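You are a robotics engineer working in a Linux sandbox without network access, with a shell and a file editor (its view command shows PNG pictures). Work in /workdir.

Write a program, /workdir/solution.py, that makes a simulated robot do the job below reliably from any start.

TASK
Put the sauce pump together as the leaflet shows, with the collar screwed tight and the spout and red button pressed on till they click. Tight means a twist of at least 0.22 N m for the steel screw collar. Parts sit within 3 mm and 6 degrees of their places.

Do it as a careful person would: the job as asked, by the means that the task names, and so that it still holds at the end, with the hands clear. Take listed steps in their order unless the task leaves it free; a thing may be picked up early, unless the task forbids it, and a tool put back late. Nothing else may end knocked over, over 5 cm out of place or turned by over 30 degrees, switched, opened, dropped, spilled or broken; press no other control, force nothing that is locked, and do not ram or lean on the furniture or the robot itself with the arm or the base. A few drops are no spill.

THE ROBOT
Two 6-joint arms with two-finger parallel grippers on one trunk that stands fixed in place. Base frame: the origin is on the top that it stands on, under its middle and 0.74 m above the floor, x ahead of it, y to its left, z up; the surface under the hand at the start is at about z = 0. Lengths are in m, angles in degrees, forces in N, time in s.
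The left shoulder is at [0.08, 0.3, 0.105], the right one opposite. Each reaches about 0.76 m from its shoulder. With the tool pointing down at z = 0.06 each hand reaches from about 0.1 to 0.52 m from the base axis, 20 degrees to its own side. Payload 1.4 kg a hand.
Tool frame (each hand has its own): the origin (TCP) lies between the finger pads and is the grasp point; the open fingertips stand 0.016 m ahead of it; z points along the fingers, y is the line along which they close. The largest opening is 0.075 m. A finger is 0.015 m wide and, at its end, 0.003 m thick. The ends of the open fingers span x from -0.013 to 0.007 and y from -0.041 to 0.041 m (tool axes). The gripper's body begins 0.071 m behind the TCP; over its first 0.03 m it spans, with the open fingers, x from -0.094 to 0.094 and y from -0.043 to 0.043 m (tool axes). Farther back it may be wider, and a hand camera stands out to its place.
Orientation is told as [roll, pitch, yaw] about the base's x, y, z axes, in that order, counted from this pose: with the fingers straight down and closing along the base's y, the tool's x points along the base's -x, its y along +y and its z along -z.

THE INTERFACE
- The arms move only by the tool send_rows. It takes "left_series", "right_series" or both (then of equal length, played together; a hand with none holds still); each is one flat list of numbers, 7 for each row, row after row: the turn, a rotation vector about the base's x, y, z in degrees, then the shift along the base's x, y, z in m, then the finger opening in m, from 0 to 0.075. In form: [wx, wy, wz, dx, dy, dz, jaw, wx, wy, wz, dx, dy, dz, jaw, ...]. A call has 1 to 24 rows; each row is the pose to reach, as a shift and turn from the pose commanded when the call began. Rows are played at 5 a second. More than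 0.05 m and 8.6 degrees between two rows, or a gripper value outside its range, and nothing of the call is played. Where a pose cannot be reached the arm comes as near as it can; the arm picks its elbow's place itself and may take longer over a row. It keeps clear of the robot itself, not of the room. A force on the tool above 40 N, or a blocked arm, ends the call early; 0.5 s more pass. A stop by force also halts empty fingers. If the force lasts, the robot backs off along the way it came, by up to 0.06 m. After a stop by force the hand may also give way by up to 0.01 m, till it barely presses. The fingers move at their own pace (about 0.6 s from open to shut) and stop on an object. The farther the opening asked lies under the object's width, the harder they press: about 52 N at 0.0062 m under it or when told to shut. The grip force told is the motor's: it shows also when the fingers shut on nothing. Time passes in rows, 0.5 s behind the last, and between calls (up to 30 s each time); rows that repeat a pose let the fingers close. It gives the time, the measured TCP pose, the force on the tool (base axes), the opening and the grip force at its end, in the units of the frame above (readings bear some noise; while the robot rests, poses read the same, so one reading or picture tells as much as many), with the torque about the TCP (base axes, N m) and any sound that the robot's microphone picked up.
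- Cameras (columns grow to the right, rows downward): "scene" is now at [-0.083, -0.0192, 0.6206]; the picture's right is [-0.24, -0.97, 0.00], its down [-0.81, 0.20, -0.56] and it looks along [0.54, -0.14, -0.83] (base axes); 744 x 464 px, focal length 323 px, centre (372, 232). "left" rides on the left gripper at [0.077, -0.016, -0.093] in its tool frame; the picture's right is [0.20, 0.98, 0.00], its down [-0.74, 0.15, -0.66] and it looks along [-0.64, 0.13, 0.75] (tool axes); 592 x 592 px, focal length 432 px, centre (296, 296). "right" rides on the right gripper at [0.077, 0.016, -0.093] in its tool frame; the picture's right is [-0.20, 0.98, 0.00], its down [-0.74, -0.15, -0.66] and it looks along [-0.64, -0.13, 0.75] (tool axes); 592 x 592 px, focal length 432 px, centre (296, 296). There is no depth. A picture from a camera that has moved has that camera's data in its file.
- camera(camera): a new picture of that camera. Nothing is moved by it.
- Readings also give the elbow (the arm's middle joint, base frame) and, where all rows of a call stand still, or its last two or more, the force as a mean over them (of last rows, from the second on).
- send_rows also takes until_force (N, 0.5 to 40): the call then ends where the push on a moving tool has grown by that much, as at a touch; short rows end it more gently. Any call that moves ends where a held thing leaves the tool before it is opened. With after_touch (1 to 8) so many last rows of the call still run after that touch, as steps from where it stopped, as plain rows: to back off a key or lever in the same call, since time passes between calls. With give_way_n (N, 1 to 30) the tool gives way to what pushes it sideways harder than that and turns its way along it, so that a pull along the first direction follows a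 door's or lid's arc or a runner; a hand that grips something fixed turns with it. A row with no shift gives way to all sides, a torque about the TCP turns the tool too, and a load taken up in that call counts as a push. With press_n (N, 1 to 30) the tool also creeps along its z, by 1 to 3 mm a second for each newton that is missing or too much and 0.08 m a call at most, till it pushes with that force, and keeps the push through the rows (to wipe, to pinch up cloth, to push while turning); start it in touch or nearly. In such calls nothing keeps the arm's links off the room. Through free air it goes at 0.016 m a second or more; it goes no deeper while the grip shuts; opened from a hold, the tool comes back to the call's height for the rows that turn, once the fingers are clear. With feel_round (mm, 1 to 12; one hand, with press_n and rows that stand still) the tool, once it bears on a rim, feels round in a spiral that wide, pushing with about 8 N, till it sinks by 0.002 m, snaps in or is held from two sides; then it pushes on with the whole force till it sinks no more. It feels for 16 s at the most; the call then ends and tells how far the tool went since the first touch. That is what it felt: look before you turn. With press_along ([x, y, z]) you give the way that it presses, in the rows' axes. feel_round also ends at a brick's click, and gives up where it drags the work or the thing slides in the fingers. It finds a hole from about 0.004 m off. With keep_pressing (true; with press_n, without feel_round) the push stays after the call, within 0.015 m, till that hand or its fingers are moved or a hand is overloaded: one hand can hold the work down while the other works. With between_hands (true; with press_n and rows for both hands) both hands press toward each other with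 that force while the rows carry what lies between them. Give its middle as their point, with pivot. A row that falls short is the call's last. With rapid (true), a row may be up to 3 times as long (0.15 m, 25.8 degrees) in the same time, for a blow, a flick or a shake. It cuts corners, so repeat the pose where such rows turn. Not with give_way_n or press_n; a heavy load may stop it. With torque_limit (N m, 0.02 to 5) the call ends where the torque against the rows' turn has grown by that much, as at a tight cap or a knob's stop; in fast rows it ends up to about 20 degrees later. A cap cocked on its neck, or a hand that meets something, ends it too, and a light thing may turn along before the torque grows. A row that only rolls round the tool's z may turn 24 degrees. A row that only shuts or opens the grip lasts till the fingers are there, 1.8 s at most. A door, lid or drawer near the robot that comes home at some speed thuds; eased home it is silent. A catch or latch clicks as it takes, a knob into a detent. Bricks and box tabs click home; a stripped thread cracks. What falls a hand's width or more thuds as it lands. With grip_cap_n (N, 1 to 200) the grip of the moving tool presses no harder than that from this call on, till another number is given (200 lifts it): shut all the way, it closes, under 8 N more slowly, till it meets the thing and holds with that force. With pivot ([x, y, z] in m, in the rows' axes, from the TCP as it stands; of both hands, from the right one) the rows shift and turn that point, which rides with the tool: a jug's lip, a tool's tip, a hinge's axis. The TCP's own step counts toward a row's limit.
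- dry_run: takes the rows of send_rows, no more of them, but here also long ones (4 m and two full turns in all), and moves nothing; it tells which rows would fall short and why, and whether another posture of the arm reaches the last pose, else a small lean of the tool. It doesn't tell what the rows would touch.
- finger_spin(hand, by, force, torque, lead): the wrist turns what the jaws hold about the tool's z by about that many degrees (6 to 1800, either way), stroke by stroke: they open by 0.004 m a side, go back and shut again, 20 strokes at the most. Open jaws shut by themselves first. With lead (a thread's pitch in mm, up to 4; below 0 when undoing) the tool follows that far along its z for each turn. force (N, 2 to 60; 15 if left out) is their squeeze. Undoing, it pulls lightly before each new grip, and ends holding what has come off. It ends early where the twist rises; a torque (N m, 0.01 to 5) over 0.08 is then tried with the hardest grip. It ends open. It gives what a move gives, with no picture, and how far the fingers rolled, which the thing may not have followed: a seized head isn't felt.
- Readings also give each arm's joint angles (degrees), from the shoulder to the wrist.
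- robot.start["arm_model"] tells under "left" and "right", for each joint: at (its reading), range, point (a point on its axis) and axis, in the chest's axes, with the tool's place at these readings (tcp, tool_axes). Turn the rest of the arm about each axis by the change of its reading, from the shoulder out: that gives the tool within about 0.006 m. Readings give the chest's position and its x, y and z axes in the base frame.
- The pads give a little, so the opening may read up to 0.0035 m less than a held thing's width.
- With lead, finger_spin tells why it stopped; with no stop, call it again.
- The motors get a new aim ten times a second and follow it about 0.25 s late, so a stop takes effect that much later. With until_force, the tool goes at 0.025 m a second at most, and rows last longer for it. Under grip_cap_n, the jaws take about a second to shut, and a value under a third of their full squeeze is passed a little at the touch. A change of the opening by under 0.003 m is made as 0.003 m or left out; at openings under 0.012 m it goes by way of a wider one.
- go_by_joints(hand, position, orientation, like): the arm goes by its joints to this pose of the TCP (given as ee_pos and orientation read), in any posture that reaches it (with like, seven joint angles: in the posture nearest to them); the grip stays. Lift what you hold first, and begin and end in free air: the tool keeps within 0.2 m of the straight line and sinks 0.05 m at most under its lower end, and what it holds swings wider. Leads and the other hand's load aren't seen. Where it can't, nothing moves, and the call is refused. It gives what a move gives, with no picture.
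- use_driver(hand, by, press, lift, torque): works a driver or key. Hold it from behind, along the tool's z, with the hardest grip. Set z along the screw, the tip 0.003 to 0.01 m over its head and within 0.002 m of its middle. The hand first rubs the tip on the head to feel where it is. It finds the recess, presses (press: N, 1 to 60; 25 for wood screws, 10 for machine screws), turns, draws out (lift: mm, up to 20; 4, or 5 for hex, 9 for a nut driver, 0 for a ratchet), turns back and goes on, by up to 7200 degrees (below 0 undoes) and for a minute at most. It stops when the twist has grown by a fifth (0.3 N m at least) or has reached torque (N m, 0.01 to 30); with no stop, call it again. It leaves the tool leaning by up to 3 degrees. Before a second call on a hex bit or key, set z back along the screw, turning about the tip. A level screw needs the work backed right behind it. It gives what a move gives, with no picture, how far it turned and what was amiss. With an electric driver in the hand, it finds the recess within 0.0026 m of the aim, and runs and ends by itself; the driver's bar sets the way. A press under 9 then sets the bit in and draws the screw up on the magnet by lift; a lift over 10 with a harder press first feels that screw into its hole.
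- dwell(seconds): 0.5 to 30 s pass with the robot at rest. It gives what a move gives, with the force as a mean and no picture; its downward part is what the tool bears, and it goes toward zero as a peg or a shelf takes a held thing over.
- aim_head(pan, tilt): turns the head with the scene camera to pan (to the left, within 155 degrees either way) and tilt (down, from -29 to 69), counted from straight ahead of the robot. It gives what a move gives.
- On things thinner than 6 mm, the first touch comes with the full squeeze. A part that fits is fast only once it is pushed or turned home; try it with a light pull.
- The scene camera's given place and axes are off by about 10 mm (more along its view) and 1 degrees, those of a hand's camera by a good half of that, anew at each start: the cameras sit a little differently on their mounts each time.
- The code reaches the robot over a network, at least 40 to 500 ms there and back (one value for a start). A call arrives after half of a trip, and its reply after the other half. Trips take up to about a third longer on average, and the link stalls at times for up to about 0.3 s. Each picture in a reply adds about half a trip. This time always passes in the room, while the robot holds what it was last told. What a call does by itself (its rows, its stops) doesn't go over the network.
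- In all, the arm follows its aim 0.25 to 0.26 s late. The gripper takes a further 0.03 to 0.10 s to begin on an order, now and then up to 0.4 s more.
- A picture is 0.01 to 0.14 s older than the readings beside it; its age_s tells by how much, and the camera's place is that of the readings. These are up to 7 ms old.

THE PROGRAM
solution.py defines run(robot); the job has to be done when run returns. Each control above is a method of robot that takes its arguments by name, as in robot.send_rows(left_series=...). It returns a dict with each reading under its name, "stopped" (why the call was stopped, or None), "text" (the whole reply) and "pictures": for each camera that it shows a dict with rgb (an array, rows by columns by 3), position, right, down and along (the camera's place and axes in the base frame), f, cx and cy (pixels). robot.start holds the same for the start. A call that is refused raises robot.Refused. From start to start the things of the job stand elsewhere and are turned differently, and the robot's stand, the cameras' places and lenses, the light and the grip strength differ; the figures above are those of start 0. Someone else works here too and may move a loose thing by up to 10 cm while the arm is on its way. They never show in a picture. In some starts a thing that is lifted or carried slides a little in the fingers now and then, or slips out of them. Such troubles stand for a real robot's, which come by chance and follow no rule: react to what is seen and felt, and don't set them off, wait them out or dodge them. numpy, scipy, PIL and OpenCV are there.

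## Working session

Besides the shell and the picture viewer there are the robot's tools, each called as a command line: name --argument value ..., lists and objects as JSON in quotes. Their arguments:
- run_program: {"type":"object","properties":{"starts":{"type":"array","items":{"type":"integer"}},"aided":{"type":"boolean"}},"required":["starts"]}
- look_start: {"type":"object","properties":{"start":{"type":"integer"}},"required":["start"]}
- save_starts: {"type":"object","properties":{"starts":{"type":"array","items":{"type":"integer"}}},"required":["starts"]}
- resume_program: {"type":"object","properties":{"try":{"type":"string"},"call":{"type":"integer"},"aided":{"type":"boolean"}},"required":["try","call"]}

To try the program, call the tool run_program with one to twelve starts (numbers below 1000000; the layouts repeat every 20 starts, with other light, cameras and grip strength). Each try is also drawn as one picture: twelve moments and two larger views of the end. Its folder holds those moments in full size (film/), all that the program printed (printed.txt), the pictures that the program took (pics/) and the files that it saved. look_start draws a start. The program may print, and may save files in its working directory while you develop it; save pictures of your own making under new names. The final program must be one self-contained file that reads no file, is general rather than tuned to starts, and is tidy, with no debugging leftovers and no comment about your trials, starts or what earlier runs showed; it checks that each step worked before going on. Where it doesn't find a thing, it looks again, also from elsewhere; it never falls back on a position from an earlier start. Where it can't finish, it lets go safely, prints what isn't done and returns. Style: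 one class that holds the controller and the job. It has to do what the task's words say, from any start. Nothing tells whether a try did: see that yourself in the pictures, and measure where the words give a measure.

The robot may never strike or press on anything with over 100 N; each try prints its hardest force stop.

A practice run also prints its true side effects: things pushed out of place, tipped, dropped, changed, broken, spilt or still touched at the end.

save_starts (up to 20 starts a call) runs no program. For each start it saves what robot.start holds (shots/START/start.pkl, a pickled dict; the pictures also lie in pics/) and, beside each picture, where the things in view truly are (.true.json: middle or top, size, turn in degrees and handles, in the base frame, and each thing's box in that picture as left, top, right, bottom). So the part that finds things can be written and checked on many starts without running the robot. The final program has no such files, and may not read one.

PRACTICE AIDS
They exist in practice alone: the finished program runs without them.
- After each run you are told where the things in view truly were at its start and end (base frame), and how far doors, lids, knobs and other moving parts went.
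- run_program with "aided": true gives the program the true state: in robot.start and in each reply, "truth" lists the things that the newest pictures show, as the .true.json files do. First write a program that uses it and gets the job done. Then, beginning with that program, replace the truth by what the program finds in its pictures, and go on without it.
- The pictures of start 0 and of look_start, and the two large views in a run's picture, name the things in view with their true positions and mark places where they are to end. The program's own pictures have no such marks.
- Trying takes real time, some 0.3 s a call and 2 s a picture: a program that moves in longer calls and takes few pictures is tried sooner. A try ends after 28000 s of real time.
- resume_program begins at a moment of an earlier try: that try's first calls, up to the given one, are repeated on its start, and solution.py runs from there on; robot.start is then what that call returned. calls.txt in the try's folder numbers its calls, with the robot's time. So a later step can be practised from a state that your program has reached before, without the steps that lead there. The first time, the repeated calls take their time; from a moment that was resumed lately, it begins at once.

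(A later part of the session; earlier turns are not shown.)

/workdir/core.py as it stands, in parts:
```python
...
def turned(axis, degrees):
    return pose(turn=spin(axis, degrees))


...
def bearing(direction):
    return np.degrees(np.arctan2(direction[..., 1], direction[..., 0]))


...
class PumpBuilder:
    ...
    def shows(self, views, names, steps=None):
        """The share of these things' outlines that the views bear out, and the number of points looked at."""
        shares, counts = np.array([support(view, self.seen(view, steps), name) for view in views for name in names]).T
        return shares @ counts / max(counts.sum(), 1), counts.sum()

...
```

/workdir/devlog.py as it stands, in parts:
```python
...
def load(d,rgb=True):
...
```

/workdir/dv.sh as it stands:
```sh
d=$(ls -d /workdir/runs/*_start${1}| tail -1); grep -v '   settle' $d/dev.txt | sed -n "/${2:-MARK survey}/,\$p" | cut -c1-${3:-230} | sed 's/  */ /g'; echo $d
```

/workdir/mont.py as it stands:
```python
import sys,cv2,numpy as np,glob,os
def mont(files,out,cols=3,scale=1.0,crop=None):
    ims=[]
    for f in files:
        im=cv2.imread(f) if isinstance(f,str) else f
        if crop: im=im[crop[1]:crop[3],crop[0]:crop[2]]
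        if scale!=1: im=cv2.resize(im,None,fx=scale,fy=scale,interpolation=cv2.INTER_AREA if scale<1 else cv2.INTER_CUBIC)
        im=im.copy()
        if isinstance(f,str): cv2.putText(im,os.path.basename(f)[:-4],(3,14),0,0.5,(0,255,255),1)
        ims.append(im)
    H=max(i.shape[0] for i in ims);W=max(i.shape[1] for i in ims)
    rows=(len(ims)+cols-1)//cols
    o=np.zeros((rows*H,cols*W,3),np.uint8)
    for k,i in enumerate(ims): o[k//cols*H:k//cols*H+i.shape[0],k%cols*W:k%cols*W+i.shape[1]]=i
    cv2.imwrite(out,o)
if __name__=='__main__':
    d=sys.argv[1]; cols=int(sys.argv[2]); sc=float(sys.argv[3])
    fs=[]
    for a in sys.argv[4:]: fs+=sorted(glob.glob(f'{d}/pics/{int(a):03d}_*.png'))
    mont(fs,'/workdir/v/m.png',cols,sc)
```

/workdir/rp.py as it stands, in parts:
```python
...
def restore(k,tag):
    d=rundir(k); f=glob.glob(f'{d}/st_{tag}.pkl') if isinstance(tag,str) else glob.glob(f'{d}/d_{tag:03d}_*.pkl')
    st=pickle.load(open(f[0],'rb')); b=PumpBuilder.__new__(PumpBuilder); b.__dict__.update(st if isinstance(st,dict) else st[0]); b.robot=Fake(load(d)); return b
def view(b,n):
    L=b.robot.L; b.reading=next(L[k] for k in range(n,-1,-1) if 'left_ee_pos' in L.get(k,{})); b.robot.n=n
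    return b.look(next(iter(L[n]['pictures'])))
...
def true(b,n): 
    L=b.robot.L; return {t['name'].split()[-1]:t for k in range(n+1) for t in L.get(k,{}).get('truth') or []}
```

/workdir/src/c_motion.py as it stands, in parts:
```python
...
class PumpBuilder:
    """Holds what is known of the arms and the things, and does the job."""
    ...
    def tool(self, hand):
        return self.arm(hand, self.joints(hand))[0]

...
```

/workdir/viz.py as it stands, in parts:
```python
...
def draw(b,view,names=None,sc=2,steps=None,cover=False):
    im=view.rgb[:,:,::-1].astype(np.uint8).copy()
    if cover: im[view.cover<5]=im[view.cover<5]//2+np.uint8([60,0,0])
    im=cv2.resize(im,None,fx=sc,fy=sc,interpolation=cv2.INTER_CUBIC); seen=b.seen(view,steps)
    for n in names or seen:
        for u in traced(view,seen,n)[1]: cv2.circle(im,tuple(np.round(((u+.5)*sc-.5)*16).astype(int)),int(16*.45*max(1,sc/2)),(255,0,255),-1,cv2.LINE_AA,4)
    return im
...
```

```bash
cd /workdir; cat src/b_vision.py
```

```text
# ------------------------------------------------------------------------------------------- pictures

def told_pose(picture):
    axes = np.array([picture["right"], picture["down"], picture["along"]]).T
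    return pose(picture["position"], Rotation.from_matrix(axes).as_matrix())


def new_view(camera, picture):
    """A picture ready for use. Its cover holds the depth at which the robot's arms hide the room."""
    rgb = np.asarray(picture["rgb"], np.float32)
    return SimpleNamespace(camera=camera, rgb=rgb, told=told_pose(picture), focal=picture["f"], layers={},
                           centre=np.array([picture["cx"], picture["cy"]]) - 0.5,
                           cover=np.full(rgb.shape[:2], 9, np.float32))


def layer(make):
    """Keep what a function makes of a view with that view."""
    def kept(view, *arguments):
        if (make, arguments) not in view.layers:
            view.layers[make, arguments] = make(view, *arguments)
        return view.layers[make, arguments]
    return kept


def blur(image, sigma):
    return cv2.GaussianBlur(image, (0, 0), sigma)


def disc(radius):
    return cv2.getStructuringElement(cv2.MORPH_ELLIPSE, (2 * int(radius) + 1,) * 2)


def ramp(value, low, high):
    return np.clip((value - low) / (high - low), 0, 1)


def rounded(value):
    """The nearest power of the root of two, so that like sizes share their tables."""
    return 2 ** (np.round(2 * np.log2(value)) / 2)


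def slopes(image):
    return [np.atleast_3d(cv2.Sobel(image, cv2.CV_32F, *order)) / 8 for order in ((1, 0), (0, 1))]


def sample(image, spots):
    flat = spots.astype(np.float32).reshape(-1, spots.shape[-2], 2)
    values = cv2.remap(image, flat, None, cv2.INTER_LINEAR, borderMode=cv2.BORDER_REPLICATE)
    return values.reshape(spots.shape[:-1] + values.shape[2:])


def pixels(view, points):
    """Where points, given in the camera's frame, show in the picture."""
    return view.centre + view.focal * points[..., :2] / np.maximum(points[..., 2:], 0.001)


def in_sight(view, points):
    spots = pixels(view, points)
    inside = ((spots > 4) & (spots < 2 * view.centre - 4)).all(-1) & (points[..., 2] > 0.02)
    spots = np.where(inside[..., None], np.round(spots), 0).astype(int)
    return inside & (points[..., 2] < view.cover[spots[..., 1], spots[..., 0]])


def zoom(view, frame):
    """Pixels for each mm at a thing, given in the camera's frame."""
    return rounded(view.focal / max(norm(frame[:3, 3]), 0.08) / 1000)


@layer
def tone(view):
    return blur(16 * np.sqrt(view.rgb + 4), 0.7)


@layer
def coils(view, scale):
    """Near 1 where strong edges lie close together, as on the spring."""
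    busy = ramp(np.hypot(*slopes(tone(view))).mean(2), 3, 10)
    busy = cv2.morphologyEx(busy, cv2.MORPH_CLOSE, disc(1 + 2.5 * scale))
    return cv2.morphologyEx(busy, cv2.MORPH_OPEN, disc(1 + 6 * scale))


@layer
def edge_image(view, spring, scale):
    return blur(coils(view, scale), 0.5 + scale)[..., None] * np.float32(100 + 100 * scale) if spring else tone(view)


@layer
def grain(view, spring, scale, sigma):
    """The edges' direction as cosine and sine of the double angle, fading where there is no clear edge."""
    across, down = slopes(blur(edge_image(view, spring, scale), sigma / 2))
    field = np.stack([(across ** 2 - down ** 2).sum(2), 2 * (across * down).sum(2)], 2)
    field /= (across ** 2 + down ** 2).sum(2, keepdims=True) + np.float32(40 / max(sigma, 1))
    return blur(field, sigma)


@layer
def colours(view):
    """How well each pixel suits each of the things' colours, from 0 to 1."""
    red, green, blue = cv2.split(blur(view.rgb, 0.6))
    top = np.maximum(np.maximum(red, green), blue)
    out = {"red": ramp((red - np.maximum(green, blue)) / (red + 20), 0.15, 0.35),
           "green": ramp((green - (red + blue) / 2) / (green + 20), 0.07, 0.14),
           "blue": ramp((blue - red) / (blue + 20), 0.27, 0.45),
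           "black": ramp(top / np.percentile(top, 70), 0.56, 0.4)}
    out["pale"] = 1 - np.maximum.reduce(list(out.values()))
    out["steel"] = 1 - np.maximum(np.maximum(out["red"], out["blue"]), (out["black"] + out["green"]) / 2)
    return {name: image.astype(np.float32) for name, image in out.items()}


COLOUR = {"board": "green", "leaflet": "pale", "jar": "steel", "lid": "black", "barrel": "pale", "rest": "pale",
          "ball": "steel", "spring": "steel", "piston": "blue", "collar": "steel", "spout": "black", "button": "red"}


@layer
def suits(view, name, scale):
    return colours(view)[COLOUR[name]] * (coils(view, scale) if name == "spring" else 1)


def cover_hull(view, points, margin):
    """Note that the convex body round these points, given in the camera's frame, hides what is behind it."""
    if points[:, 2].min() > 0.005:
        hull = cv2.convexHull(np.clip(pixels(view, points), -9000, 9000).round().astype(np.int32))
        mask = cv2.fillConvexPoly(np.zeros(view.cover.shape, np.uint8), hull, 1)
        cv2.polylines(mask, [hull], True, 1, 1 + 2 * int(margin))
        view.cover[(mask > 0) & (view.cover > points[:, 2].mean())] = points[:, 2].mean()


def cover_beads(view, centres, radii):
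    for centre, spot, radius in zip(centres, pixels(view, centres), radii):
        if centre[2] > radius + 0.02 and np.abs(spot).max() < 3000:
            mask = np.zeros(view.cover.shape, np.uint8)
            cv2.circle(mask, spot.round().astype(int), int(2 + view.focal * radius / centre[2]), 1, -1)
            view.cover[(mask > 0) & (view.cover > centre[2])] = centre[2]


# ------------------------------------------------------------------------------------------- outlines

def hidden(name, eye, points):
    """Which points the thing hides from the eye, all given in the thing's frame."""
    out = np.zeros(len(points), bool)
    for piece in SHAPES[name] if name != "ball" else ():
        start = within(piece, points)
        ray = within(piece, eye) - start + 1e-9
        low = np.array([-piece.a - piece.radius, -piece.b - piece.radius, piece.low]) + 0.0003
        high = np.array([piece.a + piece.radius, piece.b + piece.radius, piece.high]) - 0.0003
        ends = np.array([low - start, high - start]) / ray
        enter, leave = np.maximum(ends.min(0).max(1), 0), np.minimum(ends.max(0).min(1), 1)
        hit = np.flatnonzero(leave > enter)
        if len(hit):
            inside = start[hit, :2] + np.linspace(enter[hit], leave[hit], 9)[..., None] * ray[hit, :2]
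            out[hit] |= (norm(np.maximum(np.abs(inside) - (piece.a, piece.b), 0), axis=2) < piece.radius - 0.0003).any(0)
    return out


def outline(name, eye, step):
    """Points on the edges and contours of a thing that an eye sees, and the directions of the lines there."""
    if name == "ball":
        round_about = rim(0.008, 0, 0, step)[1]
        ray = unit(eye - middle(name))
        axes = np.array([unit(np.cross(ray, Z)), np.cross(ray, unit(np.cross(ray, Z)))])
        return middle(name) + 0.008 * round_about @ axes, np.cross(ray, round_about @ axes)
    points, lines = [], []
    for piece in SHAPES[name]:
        here, along = [], []
        rims = [(piece.radius, piece.high), (piece.bore, piece.high), (piece.radius, piece.low)]
        for radius, height in rims[:3 if piece.high - piece.low > 0.0015 else 2]:
            if radius:
                ring, normals = rim(radius, piece.a, piece.b, step)
                here.append(at_height(ring, height))
                along.append(at_height(normals[:, ::-1] * (-1, 1), 0))
        heights = np.linspace(piece.low, piece.high, 2 * int((piece.high - piece.low) / step) + 1)[1::2]
        for corner, side in product(set(product((piece.a, -piece.a), (piece.b, -piece.b))), (1, -1)):
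            ray = within(piece, eye)[:2] - corner
            angle = np.arctan2(ray[1], ray[0]) + side * np.arccos(min(piece.radius / norm(ray), 1))
            normal = np.array([np.cos(angle), np.sin(angle)])
            if (normal * corner >= 0).all():
                here.append(np.c_[np.tile(corner + piece.radius * normal, (len(heights), 1)), heights])
                along.append(np.tile(Z, (len(heights), 1)))
        points.append(without(piece, np.vstack(here)))
        lines.append(without(piece, np.vstack(along)) - without(piece, np.zeros(3)))
    points, lines = np.vstack(points), np.vstack(lines)
    shown = ~hidden(name, eye, points)
    if name == "spring":  # only its silhouette counts
        facing = (points - middle(name)) * (eye - points)
        shown &= (facing[:, :2].sum(1) < 1e-6) | (facing[:, 2] < 0)
    return points[shown], lines[shown]


def unhidden(view, seen, name, points):
    """Which points of a thing show, with all things' poses given in the camera's frame."""
    points = carry(seen[name], points)
    shown, ray = in_sight(view, points), unit(carry(seen[name], middle(name)))
    for other, frame in seen.items():
        near = norm(np.cross(carry(frame, middle(other)), ray)) < size(other) + 1.5 * size(name)
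        if near and other not in (name, "board"):
            back = inv(frame)
            shown &= ~hidden(other, back[:3, 3], carry(back, points))
    return shown


def traced(view, seen, name):
    """A thing's visible outline: the points in its own frame, their pixels, and the normals in the picture."""
    frame = seen[name]
    spacing = (2.5 if view.camera == "scene" else 4) * (3 if name in ("board", "leaflet") else 1)
    points, lines = outline(name, inv(frame)[:3, 3], spacing / zoom(view, frame) / 1000)
    shown = unhidden(view, seen, name, points)
    points, lines = points[shown], lines[shown]
    spots = pixels(view, carry(frame, points))
    along = unit(pixels(view, carry(frame, points + lines * 1e-4)) - spots)
    return points, spots, along[:, ::-1] * (1, -1)


def agreement(field, spots, normals):
    """How well the picture's edges run along an outline at each of its points, from -1 to 1."""
    doubled = np.c_[normals[:, 0] ** 2 - normals[:, 1] ** 2, 2 * normals[:, 0] * normals[:, 1]]
    return (sample(field, spots) * doubled).sum(-1)


def nearest_edges(image, spots, normals, reach):
    """For each outline point, the offset along its normal to the best edge within reach, and its strength."""
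    steps = np.arange(-reach - 2, reach + 3)
    across = spots[:, None] + steps[:, None] * normals[:, None]
    profile = sum(np.atleast_3d(sample(image, across + side * normals[:, None, ::-1] * (1, -1))) for side in (-1.5, 0, 1.5))
    slope = norm(profile[:, 2:] - profile[:, :-2], axis=2) / 6
    before, here, after = slope[:, :-2], slope[:, 1:-1], slope[:, 2:]
    peak = (here >= before) & (here > after)
    offset = steps[2:-2] + peak * (before - after) / np.minimum(before - 2 * here + after, -1e-6) / 2
    best = np.arange(len(spots)), (peak * here / (here + 8) * np.exp(-1.4 * (offset / reach) ** 2)).argmax(1)
    return offset[best], (here * peak)[best]


def misfit_colour(view, seen, name, frames):
    """The share of a thing's visible surface that has the wrong colour, for each pose in the camera's frame."""
    points = core(name)
    points = points[unhidden(view, seen, name, points)]
    if not len(points):
        return 0
    return 1 - sample(suits(view, name, zoom(view, seen[name])), pixels(view, carry(frames, points))).mean(-1)


def evidence(view, seen, name, frames, blurred_by):
    """How much speaks for a thing standing at each of several nearby poses, given in the camera's frame."""
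    points, _, normals = traced(view, seen, name)
    if len(points) < 6:
        return np.zeros(len(frames))
    scale = zoom(view, seen[name])
    field = grain(view, name == "spring", scale if name == "spring" else 0, rounded(max(blurred_by * scale, 0.8)))
    fit = agreement(field, pixels(view, carry(frames, points)), normals).mean(-1)
    par = 0.2 if COLOUR[name] in ("pale", "steel", "green") else -0.05
    return len(points) * (fit - par - 0.7 * misfit_colour(view, seen, name, frames))


def support(view, seen, name):
    """The share of a thing's visible outline that lies on edges of the picture, and the number of its points."""
    _, spots, normals = traced(view, seen, name)
    if len(spots) < 6:
        return 0, 0
    scale = zoom(view, seen[name])
    source = (True, scale) if name == "spring" else (False, 0)
    slack = 1 + scale * (1 if name == "spring" else 0.25)
    offset, strength = nearest_edges(edge_image(view, *source), spots, normals, int(slack + 1.5))
    along = agreement(grain(view, *source, 1), spots + offset[:, None] * normals, normals)
    share = (ramp(np.abs(offset), slack + 0.5, slack - 0.5) * ramp(strength, 1, 3) * ramp(along, 0, 0.2)).mean()
    return share * (1 - ramp(misfit_colour(view, seen, name, seen[name]), 0.25, 0.9)), len(spots)


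def adjust(layout, spreads, names, reaches, start):
    """Fit unknowns of the given spreads so that the named things' outlines fall on the pictures' edges.

    layout turns stacks of trial values, keyed like spreads, into views with the things' poses in their cameras' frames.
    """
    spread = np.concatenate(list(spreads.values()))
    cuts = np.cumsum([len(values) for values in spreads.values()])[:-1]
    state = np.concatenate([start.get(key, 0 * values) for key, values in spreads.items()]) / np.maximum(spread, 1e-9)
    probes = np.eye(len(spread) + 1)[:, 1:] / 1000
    for reach in reaches:
        rows = [np.zeros((0, len(spread) + 2))]
        for view, stacks in layout(dict(zip(spreads, np.split((state + probes) * spread, cuts, 1)))):
            stacks = {name: np.broadcast_to(frames, (len(probes), 4, 4)) for name, frames in stacks.items()}
            seen = {name: frames[0] for name, frames in stacks.items()}
            for name in names:
                points, spots, normals = traced(view, seen, name)
                if len(points):
                    image = edge_image(view, name == "spring", zoom(view, seen[name]) if name == "spring" else 0)
                    near = max(2, reach // 2) if view.camera == "scene" else reach
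                    moved = ((pixels(view, carry(stacks[name][1:], points)) - spots) * normals).sum(-1).T * 1000
                    offset, strength = nearest_edges(image, spots, normals, near)
                    scatter = max(near / 4, 0.6) * (3 if name == "spring" else 1)
                    rows.append(np.c_[moved / scatter, offset / scatter, strength])
        rows, change = np.vstack(rows), np.zeros(len(spread))
        slope, offset, strength = rows[:, :-2], rows[:, -2], rows[:, -1]
        for softness in (4, 2, 1.5, 1.5, 1.5):
            weight = strength / (strength + 6) / (1 + ((offset - slope @ change) / softness) ** 2) ** 2 / 3
            change = np.linalg.solve(slope.T @ (slope * weight[:, None]) + np.eye(len(spread)), slope.T @ (weight * offset) - state)
        state += change
    return dict(zip(spreads, np.split(state * spread, cuts)))


def finger_misfit(view, mount, opening, spots):
    """The distance in pixels from these spots to the fingers' outline, as a camera on this mount sees it."""
    gaps = []
    for finger in pixels(view, carry(inv(mount), finger_corners(opening)[:, :-1].reshape(-1, 3))).reshape(2, -1, 4, 2):
        for corners in np.concatenate([finger[:-1], finger[1:]], 1):
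            hull = corners[cv2.convexHull(corners.astype(np.float32), returnPoints=False)[:, 0]]
            normals = unit(np.roll(hull, -1, 0) - hull)[:, ::-1] * (1, -1)
            gaps.append((spots @ normals.T - (normals * hull).sum(1)).max(1))
    return np.min(gaps, 0)


def find_mount(view, told, opening):
    """Where a hand camera truly sits on its tool, from the outline of the dark fingers on a light ground."""
    light = blur(view.rgb.max(2), 0.6)
    level = cv2.threshold(light.astype(np.uint8), 0, 1, cv2.THRESH_OTSU)[0]
    labels = cv2.connectedComponents(cv2.morphologyEx(np.uint8(light < level), cv2.MORPH_OPEN, disc(2)))[1]
    fingers = np.isin(labels, labels[-150:-30]) & (labels > 0)
    spots = np.vstack(cv2.findContours(np.uint8(fingers), cv2.RETR_LIST, cv2.CHAIN_APPROX_NONE)[0])[::3, 0].astype(float)
    spots = spots[((spots > (5, 120)) & (spots < 2 * view.centre - (5, 120))).all(1)]
    normals = unit(sample(np.dstack(slopes(light)), spots))
    offset, strength = nearest_edges(light, spots, normals, 3)
    spots = (spots + offset[:, None] * normals)[strength > 8]
    spread, state = np.array([0.005] * 3 + [0.4] * 3), np.zeros(6)
    for scatter in (30, 15, 8, 4, 2, 1):
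        def residuals(trial):
            gap = finger_misfit(view, nudged(told, trial * spread), opening, spots) / scatter
            return np.r_[0.6 * gap / np.sqrt(1 + gap ** 2), trial]
        state = least_squares(residuals, state, max_nfev=8).x
    return nudged(told, state * spread), np.mean(np.abs(residuals(state)[:-6]) < 0.4)


def on_level(view, eye, spots, height):
    """Where the rays through these pixels meet a level plane."""
    rays = at_height((spots - view.centre) / view.focal, 1) @ eye[:3, :3].T
    return eye[:3, 3] + rays * ((height - eye[2, 3]) / rays[:, 2:])


def square(step, count):
    """Level shifts of up to so many steps each way."""
    steps = step * np.arange(-count, count + 1)
    return at_height(np.array(list(product(steps, steps))), 0)


def attitudes(name, board, place, fineness):
    """The ways in which a thing may rest near a place: upright, lying, or tipped over the board's edge."""
    upright = spin(Z, np.arange(0, PERIOD.get(name, 1), fineness))
    depth, outward = board_edge(board, place)
    floors = {BOARD_TOP * (depth + slack > 0) for slack in (-0.015, 0.015)}
    turns = [(turn, floor) for turn in upright for floor in floors]
    if name in SLENDER:
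        lying = spin(Z, np.arange(0, 360, fineness)) @ spin(Y, {"barrel": 87.7, "spring": 90, "piston": 95.3}[name])
        turns += [(turn, floor) for turn in lying for floor in floors]
    if -size(name) - 0.02 < depth < 0.02:
        tips = {"jar": (9,), "lid": (9,), "spout": (16,), "collar": (21,), "button": (30,)}.get(name, (30, 42, 54, 66))
        turns += [(spin(np.cross(Z, outward), tip) @ turn, 0) for turn in upright for tip in tips if name not in ("ball", "rest")]
    return [laid(name, pose(turn=turn), floor) for turn, floor in turns]


def can_rest(name, frame, things):
    """Whether a thing could stay in this pose: borne by the board or the table, and inside nothing else."""
    points = carry(frame, np.vstack(skin(name)))
    depth = board_edge(things["board"], carry(frame, middle(name)))[0]
    sunk = (floor_under(things["board"], points, 0.005) - points[:, 2]).max() + SHAPES[name][0].low
    borne = depth > -0.012 if lowest(name, frame) > BOARD_TOP / 2 else depth < 0.004 and sunk < 0.005
    clear = min(norm((points - arm_foot(hand))[:, :2], axis=1).min() for hand in SIDE) > 0.055
    return borne and clear and all(distance(other, carry(inv(things[other]), points)).min() > -0.008
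                                   for other in things if other not in (name, "board"))


def unexplained(view, seen):
    """Which pixels show neither the arms, nor a known thing, nor the board's green edge."""
    mask, green = np.uint8(view.cover < 1), cv2.dilate(np.uint8(colours(view)["green"] > 0.5), disc(2))
    for name, frame in seen.items():
        for points in skin(name):
            points = carry(frame, points)
            if (points[:, 2] > 0.02).any():
                spots = np.clip(pixels(view, points), -9000, 9000).round().astype(np.int32)
                if name == "board":
                    for ring in np.split(spots, 2):
                        mask |= cv2.polylines(0 * green, [cv2.convexHull(ring)], True, 1, 3) & green
                else:
                    cv2.fillConvexPoly(mask, cv2.convexHull(spots), 1)
    return cv2.dilate(mask, disc(3)) == 0
```

```bash
cd /workdir; cat devlog.py; sh dv.sh 12 'MARK collar' 260; ls runs/030_start12 | grep -v screw | tail -40
```

```text
import pickle, numpy as np
class Logged:
    """dev only: records every call and reply"""
    def __init__(s, robot):
        s._r=robot; s.start=robot.start; s.Refused=robot.Refused; s._f=open('log.pkl','wb'); s.n=0; s.truth=robot.start.get('truth')
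        s._put('start',{},robot.start)
    def _put(s,name,kw,r):
        d={k:v for k,v in r.items() if k!='pictures'}
        d['pictures']={c:{k:v for k,v in p.items() if k!='rgb'} for c,p in r.get('pictures',{}).items()}
        pickle.dump((s.n,name,kw,d),s._f); s._f.flush()
    def __getattr__(s,name):
        def call(**kw):
            s.n+=1
            r=getattr(s._r,name)(**kw); s._put(name,kw,r); s.truth=r.get('truth',s.truth); return r
        return call
def load(d,rgb=True):
    import glob,cv2,re
    out=[]; f=open(d+'/log.pkl','rb')
    while True:
        try: out.append(pickle.load(f))
        except EOFError: break
    if rgb:
        fs={}
        for p in sorted(glob.glob(d+'/pics/*.png'),key=lambda p:int(p.split('/')[-1].split('_')[0])): fs.setdefault(p[:-4].split('_')[-1],[]).append(p)
        for n,name,kw,r in out:
            for c,p in r['pictures'].items():
                if fs.get(c): p['file']=fs[c].pop(0)
    return out
def rgb(p):
    import cv2
    return dict(p,rgb=cv2.imread(p['file'])[:,:,::-1].copy())
[349 648s] MARK collar
[349 648s] take spout right 0.56 lean 5 [ 31.6 -20.1]
[352 656s] seen 0.92 [-0.2 0.1 0. ] [-0.3 -0.1 -0.1 -0.3 0.8 -0. 0. 1.5 1.9]
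[355 662s] shut tcp [ 207.4 -418.4 33.3] F [ 0.3 -0.3 0.2] T [3. 0. 2.] w 30.4 g 54 | 
[359 671s] down tcp [ 316.9 -201.8 35.2] F [-0.3 -1.5 1.6] T [ 9. -2. 5.] w 30.4 g 54 | 
[361 675s] take spout right 0.86 lean 45 False
[365 682s] seen 0.84 [ 0.2 -1.3 0. ] [-0.1 -0.1 -0.2 -0.5 0.2 -0.4 -1.3 2.7 3.8]
[368 688s] shut tcp [ 315.7 -207.9 32.8] F [-0.3 -0.1 0.4] T [ 2. 0. -1.] w 30.8 g 54 | 
[370 693s] watch left 0.95 -50.0 50.0 0.3 0.6
[374 698s] sight grip [-0.5 0.5 -1.1] [3.8 0.3 3.6] jar [ 0.3 -0.3] tool [-1.3 0.6 2.4] [69 53 93 82 87 75] at [ 1.2 -0. 221.4]
[377 704s] sight grip [-0.6 -0.2 0.6] [-1.4 -0.1 -1.5] jar [ 0. -0.1] tool [-0.7 0.3 0.4] [77 51 99 92 84 75] at [ 0.5 1. 201.4]
[380 706s] sight grip [ 0.2 0.1 -0.2] [0.3 0. 0.3] jar [-0. 0.2] tool [0.2 0.1 0.2] [76 56 98 91 86 76] at [ 0.2 2.2 201.2]
[381 711s] lower [ -0.8 -0.5 189.5][0. 0.1] tcp [219.9 -46.8 219. ] F [0.5 0. 0. ] T [2. 1. 0.] w 30.8 g 54 | 
[382 712s] push 6 [ 0.4 1.7 187.3] tcp [219.2 -49.1 216.8] F [ 0.2 -0.1 8.3] T [-4. 1. -1.] w 30.8 g 54 | 
[383 714s] push 12 [ 0.2 2.8 185.8] tcp [219.6 -50.1 215.3] F [-0.3 0.1 12.8] T [6. 1. 2.] w 30.8 g 53 | 
[384 715s] push 16 [ 1.2 3.6 182.5] tcp [218.9 -50.9 212.1] F [ 0.3 -0.5 17.3] T [ 1. -2. -3.] w 30.8 g 52 | heard: snap
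[387 721s] MARK spout
[387 721s] take button right 0.96 lean 40 False
[391 729s] seen 0.92 [ 0.4 -0.6 0. ] [-0.1 -0. -0.1 -0.2 0.2 0.2 -0.2 1.1 1. ]
[394 735s] shut tcp [ 419.2 -329.1 31.2] F [-0.5 -0.2 0.1] T [ 1. 3. -1.] w 38.2 g 54 | 
[396 741s] watch left 0.98 -60.0 50.0 0.3 0.92
[400 745s] sight grip [-0. -0.1 -1. ] [ 0.6 -0.1 -0.6] jar [0.4 0.1] tool [-1.8 -0. 1.2] [87 72 75 56 78 71] at [ -0.2 -0.9 240.2]
[404 751s] sight grip [ 0.1 0. -0.1] [-0. -0.1 0. ] jar [ 0.1 -0.2] tool [-0.2 -0. -0.7] [92 74 77 66 79 73] at [ 2.3 1.8 220.7]
[405 756s] lower [ -1.7 -1.3 213.3][1. 0.7] tcp [217.7 -43.8 243.6] F [ 1. -0.1 0.9] T [-3. 0. 1.] w 38.2 g 54 | 
[406 757s] push 6 [ 0.6 0.5 211.7] tcp [216.2 -45.9 242.1] F [-0.3 -0.1 6.1] T [-1. -5. -1.] w 38.2 g 54 | 
[407 759s] push 12 [ 1.4 2. 209.6] tcp [215.8 -47.4 240. ] F [-0.3 0.1 13.2] T [-2. -1. 0.] w 38.2 g 54 | heard: snap
[410 764s] MARK button
[413 770s] TRUE jar [0.22, -0.043, 0.068] yaw -167.0 tilt 0 [0.012, 0.124]
[413 770s] TRUE lid [0.219, -0.042, 0.133] yaw -167.0 tilt 0 [0.116, 0.15]
[413 770s] TRUE piston [0.219, -0.042, 0.17] yaw -52.0 tilt 0 [0.13, 0.21]
[413 770s] TRUE collar [0.219, -0.042, 0.15] yaw 150.0 tilt 0 [0.137, 0.163]
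[413 770s] TRUE spout [0.21, -0.012, 0.213] yaw -162.0 tilt 0 [0.196, 0.23]
[413 770s] TRUE button [0.219, -0.042, 0.23] yaw -1.0 tilt 0 [0.222, 0.237]
[413 770s] END
/workdir/runs/030_start12
d_201_sight_collar.jpg
d_201_sight_collar.pkl
d_207_sight_collar.jpg
d_207_sight_collar.pkl
d_352_take_spout.jpg
d_352_take_spout.pkl
d_365_take_spout.jpg
d_365_take_spout.pkl
d_374_sight_spout.jpg
d_374_sight_spout.pkl
d_377_sight_spout.jpg
d_377_sight_spout.pkl
d_380_sight_spout.jpg
d_380_sight_spout.pkl
d_391_take_button.jpg
d_391_take_button.pkl
d_400_sight_button.jpg
d_400_sight_button.pkl
d_404_sight_button.jpg
d_404_sight_button.pkl
d_413_end.jpg
d_413_end.pkl
dev.txt
film
film.png
log.pkl
pics
printed.txt
solution.py
st_ball.pkl
st_barrel.pkl
st_button.pkl
st_collar.pkl
st_jar.pkl
st_lid.pkl
st_piston.pkl
st_spout.pkl
st_spring.pkl
st_survey.pkl
st_trouble_188.pkl
```

```bash
cd /workdir; export OMP_NUM_THREADS=1 OPENBLAS_NUM_THREADS=1; cat rp.py sh.py; cat > t_z.py <<'E'
import sys,pickle,glob; from core import *; import devlog
d=sys.argv[1]; L={n:(name,kw,r) for n,name,kw,r in devlog.load(d,False)}
for f in sorted(glob.glob(d+'/d_*spout.pkl')+glob.glob(d+'/d_*button.pkl')):
    n=int(f.split('/')[-1].split('_')[1]); st,vs=pickle.load(open(f,'rb'))
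    b=PumpBuilder.__new__(PumpBuilder); b.__dict__.update(st); b.reading=L[n][2]
    sp=b.tool(b.load.hand)@b.load.grip if b.load and b.load.name=='spout' else b.things['spout']
    tr={}
    for k in (n-1,n):
        for t in L[k][2].get('truth') or []: tr[t['name'].split()[-1]]=t
    print(n,f.split('_',2)[-1],'jar',bearing(b.things['jar'][:3,0]).round(1),'spout',bearing(sp[:3,0]).round(1),'true',[(k,tr[k]['yaw'],tr[k]['tilt']) for k in('jar','spout','piston') if k in tr])
for n in range(376,413):
    print(n,L[n][0],[(t['name'].split()[-1],t['yaw']) for t in L[n][2].get('truth') or [] if t['name'].split()[-1] in('jar','spout','piston')], L[n][2]['right_orientation'])
E
python3 t_z.py runs/030_start12
```

```text
from core import *; import core; from devlog import load, rgb; import pickle, glob
from mont import mont
draw=core._draw
class Fake:
    def __init__(s,L): s.L={n:r for n,nm,kw,r in L}; s.start=L[0][3]; s.n=0
    def camera(s,camera): return {'pictures':{camera:rgb(s.L[s.n]['pictures'][camera])}}
def rundir(k): return sorted(glob.glob(f'/workdir/runs/*_start{k}'))[-1] if isinstance(k,int) else '/workdir/runs/'+k
def restore(k,tag):
    d=rundir(k); f=glob.glob(f'{d}/st_{tag}.pkl') if isinstance(tag,str) else glob.glob(f'{d}/d_{tag:03d}_*.pkl')
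    st=pickle.load(open(f[0],'rb')); b=PumpBuilder.__new__(PumpBuilder); b.__dict__.update(st if isinstance(st,dict) else st[0]); b.robot=Fake(load(d)); return b
def view(b,n):
    L=b.robot.L; b.reading=next(L[k] for k in range(n,-1,-1) if 'left_ee_pos' in L.get(k,{})); b.robot.n=n
    return b.look(next(iter(L[n]['pictures'])))
def cams(b): return [(n,next(iter(r['pictures']))) for n,r in b.robot.L.items() if r['pictures'] and n]
def true(b,n): 
    L=b.robot.L; return {t['name'].split()[-1]:t for k in range(n+1) for t in L.get(k,{}).get('truth') or []}
import sys,glob,cv2,numpy as np
from mont import mont
d=sorted(glob.glob(f'/workdir/runs/*_start{sys.argv[1]}'))[-1] if sys.argv[1].isdigit() else '/workdir/runs/'+sys.argv[1]
ims=[]
for a in sys.argv[4:]:
    n,*k=a.split('.'); im=cv2.imread(glob.glob(f'{d}/d_{int(n):03d}_*.jpg')[0])
    P=[im[:,i:i+592] for i in range(0,im.shape[1],592)]
    ims+=[P[int(j)] for j in k[0]] if k else P
mont(ims,'/workdir/v/m.png',int(sys.argv[2]),float(sys.argv[3]),crop=(0,0,592,460))
352 352_take_spout.pkl jar -166.9 spout -83.3 true [('jar', -167.0, 0), ('spout', -83.0, 0), ('piston', -51.0, 0)]
365 365_take_spout.pkl jar -166.9 spout 179.2 true [('jar', -167.0, 0), ('spout', 179.0, 0), ('piston', -51.0, 0)]Traceback (most recent call last):
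  File "/workdir/t_z.py", line 6, in <module>
    sp=b.tool(b.load.hand)@b.load.grip if b.load and b.load.name=='spout' else b.things['spout']
       ~~~~~~^^^^^^^^^^^^^
  File "/workdir/core.py", line 861, in tool
    return self.arm(hand, self.joints(hand))[0]
                          ~~~~~~~~~~~^^^^^^
  File "/workdir/core.py", line 847, in joints
    return inverse(pose(-arm_foot(hand)) @ self.read_tool(hand))
                                           ~~~~~~~~~~~~~~^^^^^^
  File "/workdir/core.py", line 843, in read_tool
    turn = Rotation.from_euler("xyz", self.reading[hand + "_orientation"], degrees=True).as_matrix()
                                      ~~~~~~~~~~~~^^^^^^^^^^^^^^^^^^^^^^^
KeyError: 'right_orientation'
```

View /workdir/runs/030_start12/d_380_sight_spout.jpg

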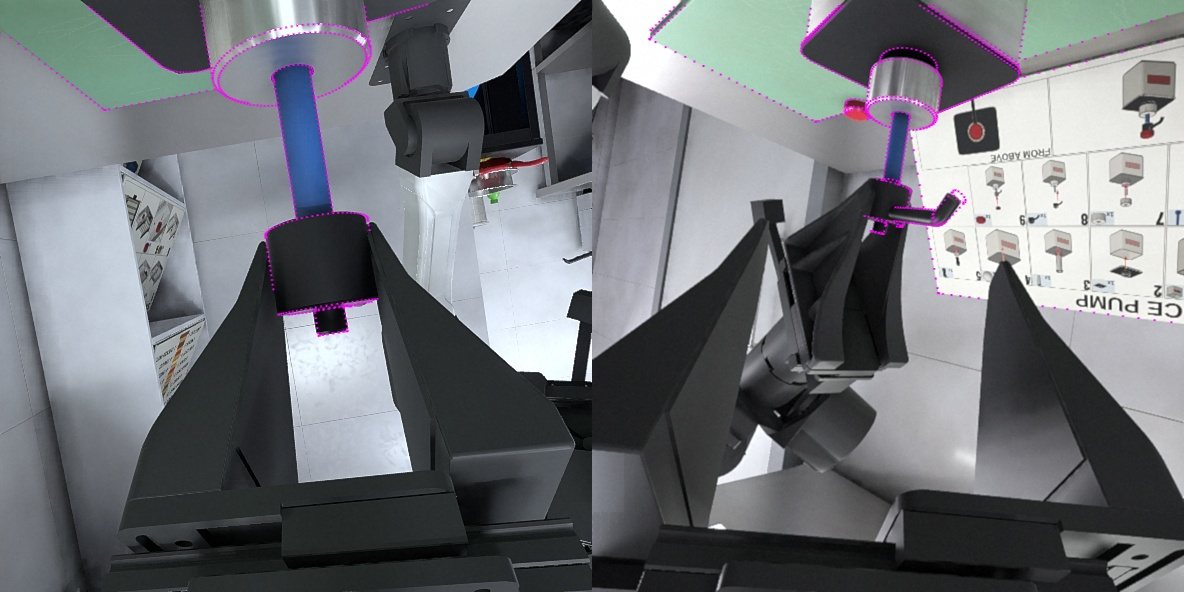

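```bash
cd /workdir; export OMP_NUM_THREADS=1 OPENBLAS_NUM_THREADS=1; cat > t_z.py <<'E'
import sys; from rp import *
for n in (374,377,380):
    b=restore('030_start12',n); v=view(b,n); T=true(b,n)
    sp=b.tool(b.load.hand)@b.load.grip
    print(n,'jar',bearing(b.things['jar'][:3,0]).round(1),'spout',bearing(sp[:3,0]).round(1),[(k,T[k]['yaw'],T[k]['tilt']) for k in('jar','spout','piston')])
for n in range(376,413):
    r=b.robot.L[n]; print(n,[(t['name'].split()[-1],t['yaw']) for t in r.get('truth') or [] if t['name'].split()[-1] in('jar','spout','piston')], r.get('right_orientation'))
im=draw(b,v,['spout'],sc=6); raw=cv2.resize(v.rgb[:,:,::-1].astype(np.uint8),None,fx=6,fy=6,interpolation=cv2.INTER_CUBIC)
raw=(255*(raw/255.)**0.55).astype(np.uint8)
cv2.imwrite('v/m.png',np.hstack([im[960:1500,1560:2300],raw[960:1500,1560:2300]]))
E
python3 t_z.py
```

```text
374 jar -166.9 spout -172.7 [('jar', -167.0, 0), ('spout', -168.0, 1), ('piston', -51.0, 0)]
377 jar -166.9 spout -164.9 [('jar', -167.0, 0), ('spout', -162.0, 7), ('piston', -51.0, 0)]
380 jar -167.0 spout -167.0 [('jar', -167.0, 0), ('spout', -163.0, 8), ('piston', -51.0, 0)]
376 [('jar', -167.0), ('piston', -51.0), ('spout', -162.0)] None
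377 [('jar', -167.0), ('piston', -51.0), ('spout', -162.0)] None
378 [('jar', -167.0), ('piston', -51.0), ('spout', -163.0)] [2.5, -52.0, 95.1]
379 [('jar', -167.0), ('piston', -51.0), ('spout', -163.0)] None
380 [('jar', -167.0), ('piston', -51.0), ('spout', -163.0)] None
381 [('jar', -167.0), ('piston', -52.0), ('spout', -163.0)] [2.6, -44.8, 95.4]
382 [('jar', -167.0), ('piston', -52.0), ('spout', -163.0)] [2.5, -44.6, 95.2]
383 [('jar', -167.0), ('piston', -52.0), ('spout', -163.0)] [2.4, -44.3, 95.2]
384 [('jar', -167.0), ('piston', -52.0), ('spout', -163.0)] [3.1, -43.7, 94.6]
385 [('jar', -167.0), ('piston', -52.0), ('spout', -163.0)] [3.1, -44.8, 95.0]
386 [('jar', -167.0), ('piston', -51.0), ('spout', -162.0)] [3.0, -44.8, 95.0]
387 [('jar', -167.0), ('piston', -51.0), ('spout', -162.0)] [2.9, -44.4, 95.1]
388 [('jar', -167.0), ('piston', -51.0), ('spout', -162.0)] [2.9, -44.4, 95.1]
389 [('jar', -167.0), ('piston', -51.0), ('spout', -162.0)] [0.3, -38.3, -0.2]
390 [('jar', -167.0), ('piston', -51.0), ('spout', -162.0)] None
391 [('jar', -167.0), ('piston', -51.0), ('spout', -162.0)] None
392 [('jar', -167.0), ('piston', -51.0), ('spout', -162.0)] [0.4, -37.8, -0.2]
393 [('jar', -167.0), ('piston', -51.0), ('spout', -162.0)] [0.5, -38.1, -0.1]
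394 [('jar', -167.0), ('piston', -51.0), ('spout', -162.0)] [0.1, -38.5, 0.4]
395 [('jar', -167.0), ('piston', -51.0), ('spout', -162.0)] [0.2, -38.0, 0.3]
396 [('jar', -167.0), ('piston', -51.0), ('spout', -162.0)] [0.0, -38.8, 53.4]
397 [('jar', -167.0), ('piston', -51.0), ('spout', -162.0)] [-0.1, -38.8, 53.4]
398 [('jar', -167.0), ('piston', -51.0), ('spout', -162.0)] None
399 [('jar', -167.0), ('piston', -51.0), ('spout', -162.0)] None
400 [('jar', -167.0), ('piston', -51.0), ('spout', -162.0)] None
401 [('jar', -167.0), ('piston', -51.0), ('spout', -162.0)] [1.8, -45.5, 52.2]
402 [('jar', -167.0), ('piston', -51.0), ('spout', -162.0)] [1.6, -45.7, 52.2]
403 [('jar', -167.0), ('piston', -51.0), ('spout', -162.0)] None
404 [('jar', -167.0), ('piston', -51.0), ('spout', -162.0)] None
405 [('jar', -167.0), ('piston', -51.0), ('spout', -162.0)] [1.3, -40.1, 52.4]
406 [('jar', -167.0), ('piston', -51.0), ('spout', -162.0)] [1.2, -39.4, 52.6]
407 [('jar', -167.0), ('piston', -52.0), ('spout', -162.0)] [0.8, -38.6, 52.7]
408 [('jar', -167.0), ('piston', -52.0), ('spout', -162.0)] [1.3, -39.4, 52.3]
409 [('jar', -167.0), ('piston', -52.0), ('spout', -162.0)] [1.2, -39.5, 52.4]
410 [('jar', -167.0), ('piston', -52.0), ('spout', -162.0)] [0.8, -39.0, 52.6]
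411 [('jar', -167.0), ('piston', -52.0), ('spout', -162.0)] [0.8, -39.0, 52.7]
412 [('jar', -167.0), ('piston', -52.0), ('spout', -162.0)] [0.1, -51.8, 0.0]
```

View /workdir/v/m.png

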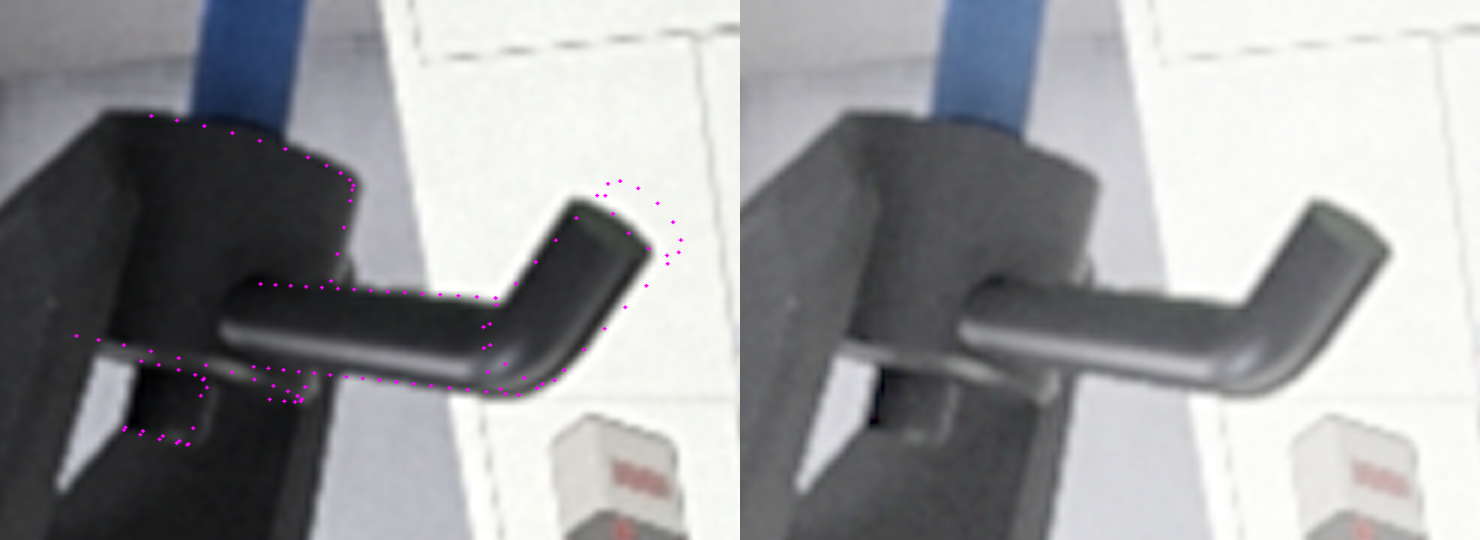

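```bash
cd /workdir; export OMP_NUM_THREADS=1 OPENBLAS_NUM_THREADS=1; cat > t_z.py <<'E'
import sys; from rp import *
b=restore('030_start12',380); 
v0=view(b,379); v=view(b,380); g=b.load.grip
ims=[]
for d in (0,2,4,6,8):
    b.load.grip=g@turned(Z,d); print(d,b.shows([v],['spout']),b.shows([v0],['spout']))
    if d in(4,6): ims.append(draw(b,v,['spout'],sc=6)[960:1500,1560:2300])
cv2.imwrite('v/m.png',np.hstack(ims))
E
python3 t_z.py; grep -h -A12 -i '"name": "[a-z ]*spout' shots/12/pics/*scene.true.json | head -40
```

```text
0 (0.5754255926545889, 119.0) (0.7637734218850148, 152.0)
2 (0.47359611620052244, 119.0) (0.7641412203661475, 155.0)
4 (0.4815600003971661, 120.0) (0.7264247797596225, 154.0)
6 (0.43580963101567566, 119.0) (0.7106629607093542, 154.0)
8 (0.4368983743237905, 118.0) (0.6746910236257243, 154.0)
```

View /workdir/v/m.png

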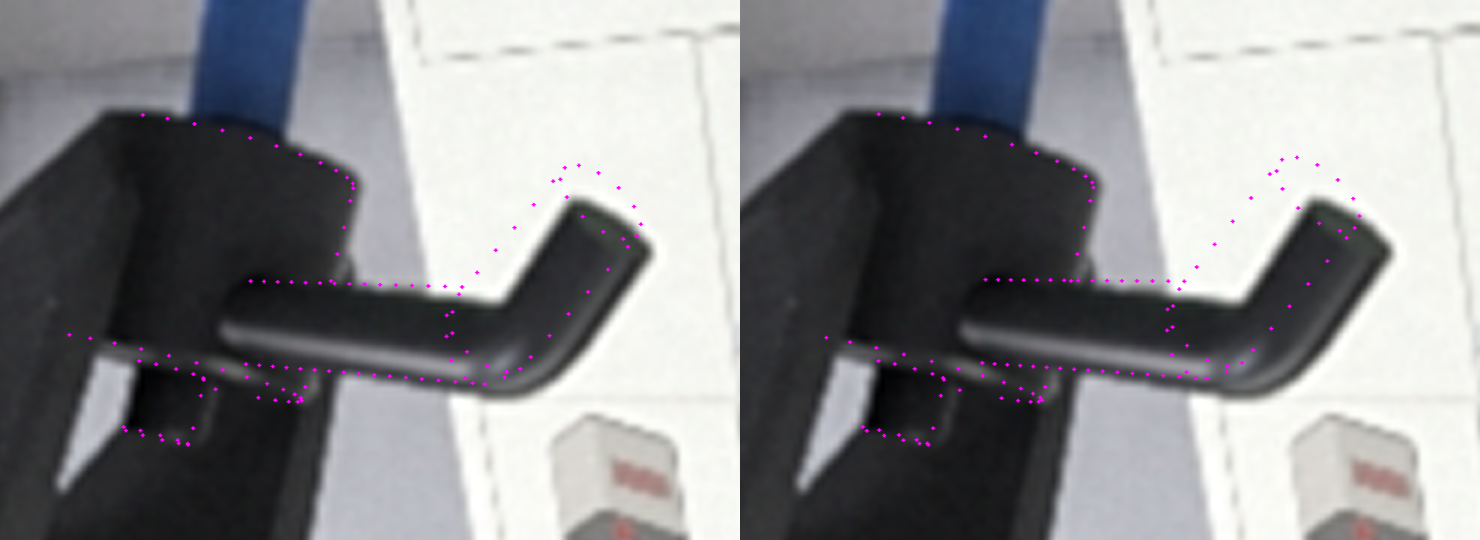

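```bash
cd /workdir; export OMP_NUM_THREADS=1 OPENBLAS_NUM_THREADS=1; ls runs/*/d_*take_spout.pkl runs/*/d_*sight_spout.pkl runs/*/d_*sight_button.pkl 2>/dev/null | tr '\n' ' '; python3 - <<'E'
import json,glob
for s in (2,10,12,14,0,1):
    for f in glob.glob(f'/workdir/shots/{s}/**/*scene*true.json',recursive=True):
        J=json.load(open(f)); J=J if isinstance(J,list) else J.get('things',J)
        for t in J:
            if 'spout' in t['name']: print(s,t)
E
```

```text
runs/027_start14/d_347_take_spout.pkl runs/027_start14/d_359_take_spout.pkl runs/027_start14/d_372_sight_spout.pkl runs/027_start14/d_376_sight_spout.pkl runs/028_start14/d_347_take_spout.pkl runs/028_start14/d_359_take_spout.pkl runs/028_start14/d_369_sight_spout.pkl runs/028_start14/d_373_sight_spout.pkl runs/028_start14/d_378_sight_spout.pkl runs/029_start14/d_413_sight_button.pkl runs/029_start14/d_418_sight_button.pkl runs/029_start14/d_422_sight_button.pkl runs/029_start14/d_425_sight_button.pkl runs/029_start14/d_429_sight_button.pkl runs/029_start14/d_433_sight_button.pkl runs/029_start14/d_437_sight_button.pkl runs/029_start14/d_440_sight_button.pkl runs/029_start14/d_444_sight_button.pkl runs/029_start14/d_447_sight_button.pkl runs/029_start14/d_458_sight_button.pkl runs/029_start14/d_462_sight_button.pkl runs/029_start14/d_465_sight_button.pkl runs/029_start14/d_470_sight_button.pkl runs/029_start14/d_478_sight_button.pkl runs/029_start14/d_482_sight_button.pkl runs/029_start14/d_485_sight_button.pkl runs/029_start14/d_489_sight_button.pkl runs/029_start14/d_493_sight_button.pkl runs/029_start14/d_496_sight_button.pkl runs/029_start14/d_500_sight_button.pkl runs/029_start14/d_503_sight_button.pkl runs/030_start12/d_352_take_spout.pkl runs/030_start12/d_365_take_spout.pkl runs/030_start12/d_374_sight_spout.pkl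 runs/030_start12/d_377_sight_spout.pkl runs/030_start12/d_380_sight_spout.pkl runs/030_start12/d_400_sight_button.pkl runs/030_start12/d_404_sight_button.pkl 2 {'name': 'black pump spout', 'centre': [0.286, -0.16, 0.029], 'size': [0.032, 0.094, 0.034], 'yaw': 165.0, 'tilt': 0, 'foot_top_z': [0.012, 0.046], 'box': [499, 262, 547, 293]}
10 {'name': 'black pump spout', 'centre': [0.319, -0.377, 0.029], 'size': [0.032, 0.094, 0.034], 'yaw': -26.0, 'tilt': 0, 'foot_top_z': [0.012, 0.046], 'box': [478, 157, 517, 175]}
14 {'name': 'black pump spout', 'centre': [0.185, -0.338, 0.029], 'size': [0.032, 0.094, 0.034], 'yaw': -130.0, 'tilt': 0, 'foot_top_z': [0.012, 0.046], 'box': [531, 217, 561, 253]}
1 {'name': 'black pump spout', 'centre': [0.187, -0.37, 0.029], 'size': [0.032, 0.094, 0.034], 'yaw': 128.0, 'tilt': 0, 'foot_top_z': [0.012, 0.046], 'box': [506, 225, 518, 232]}
```

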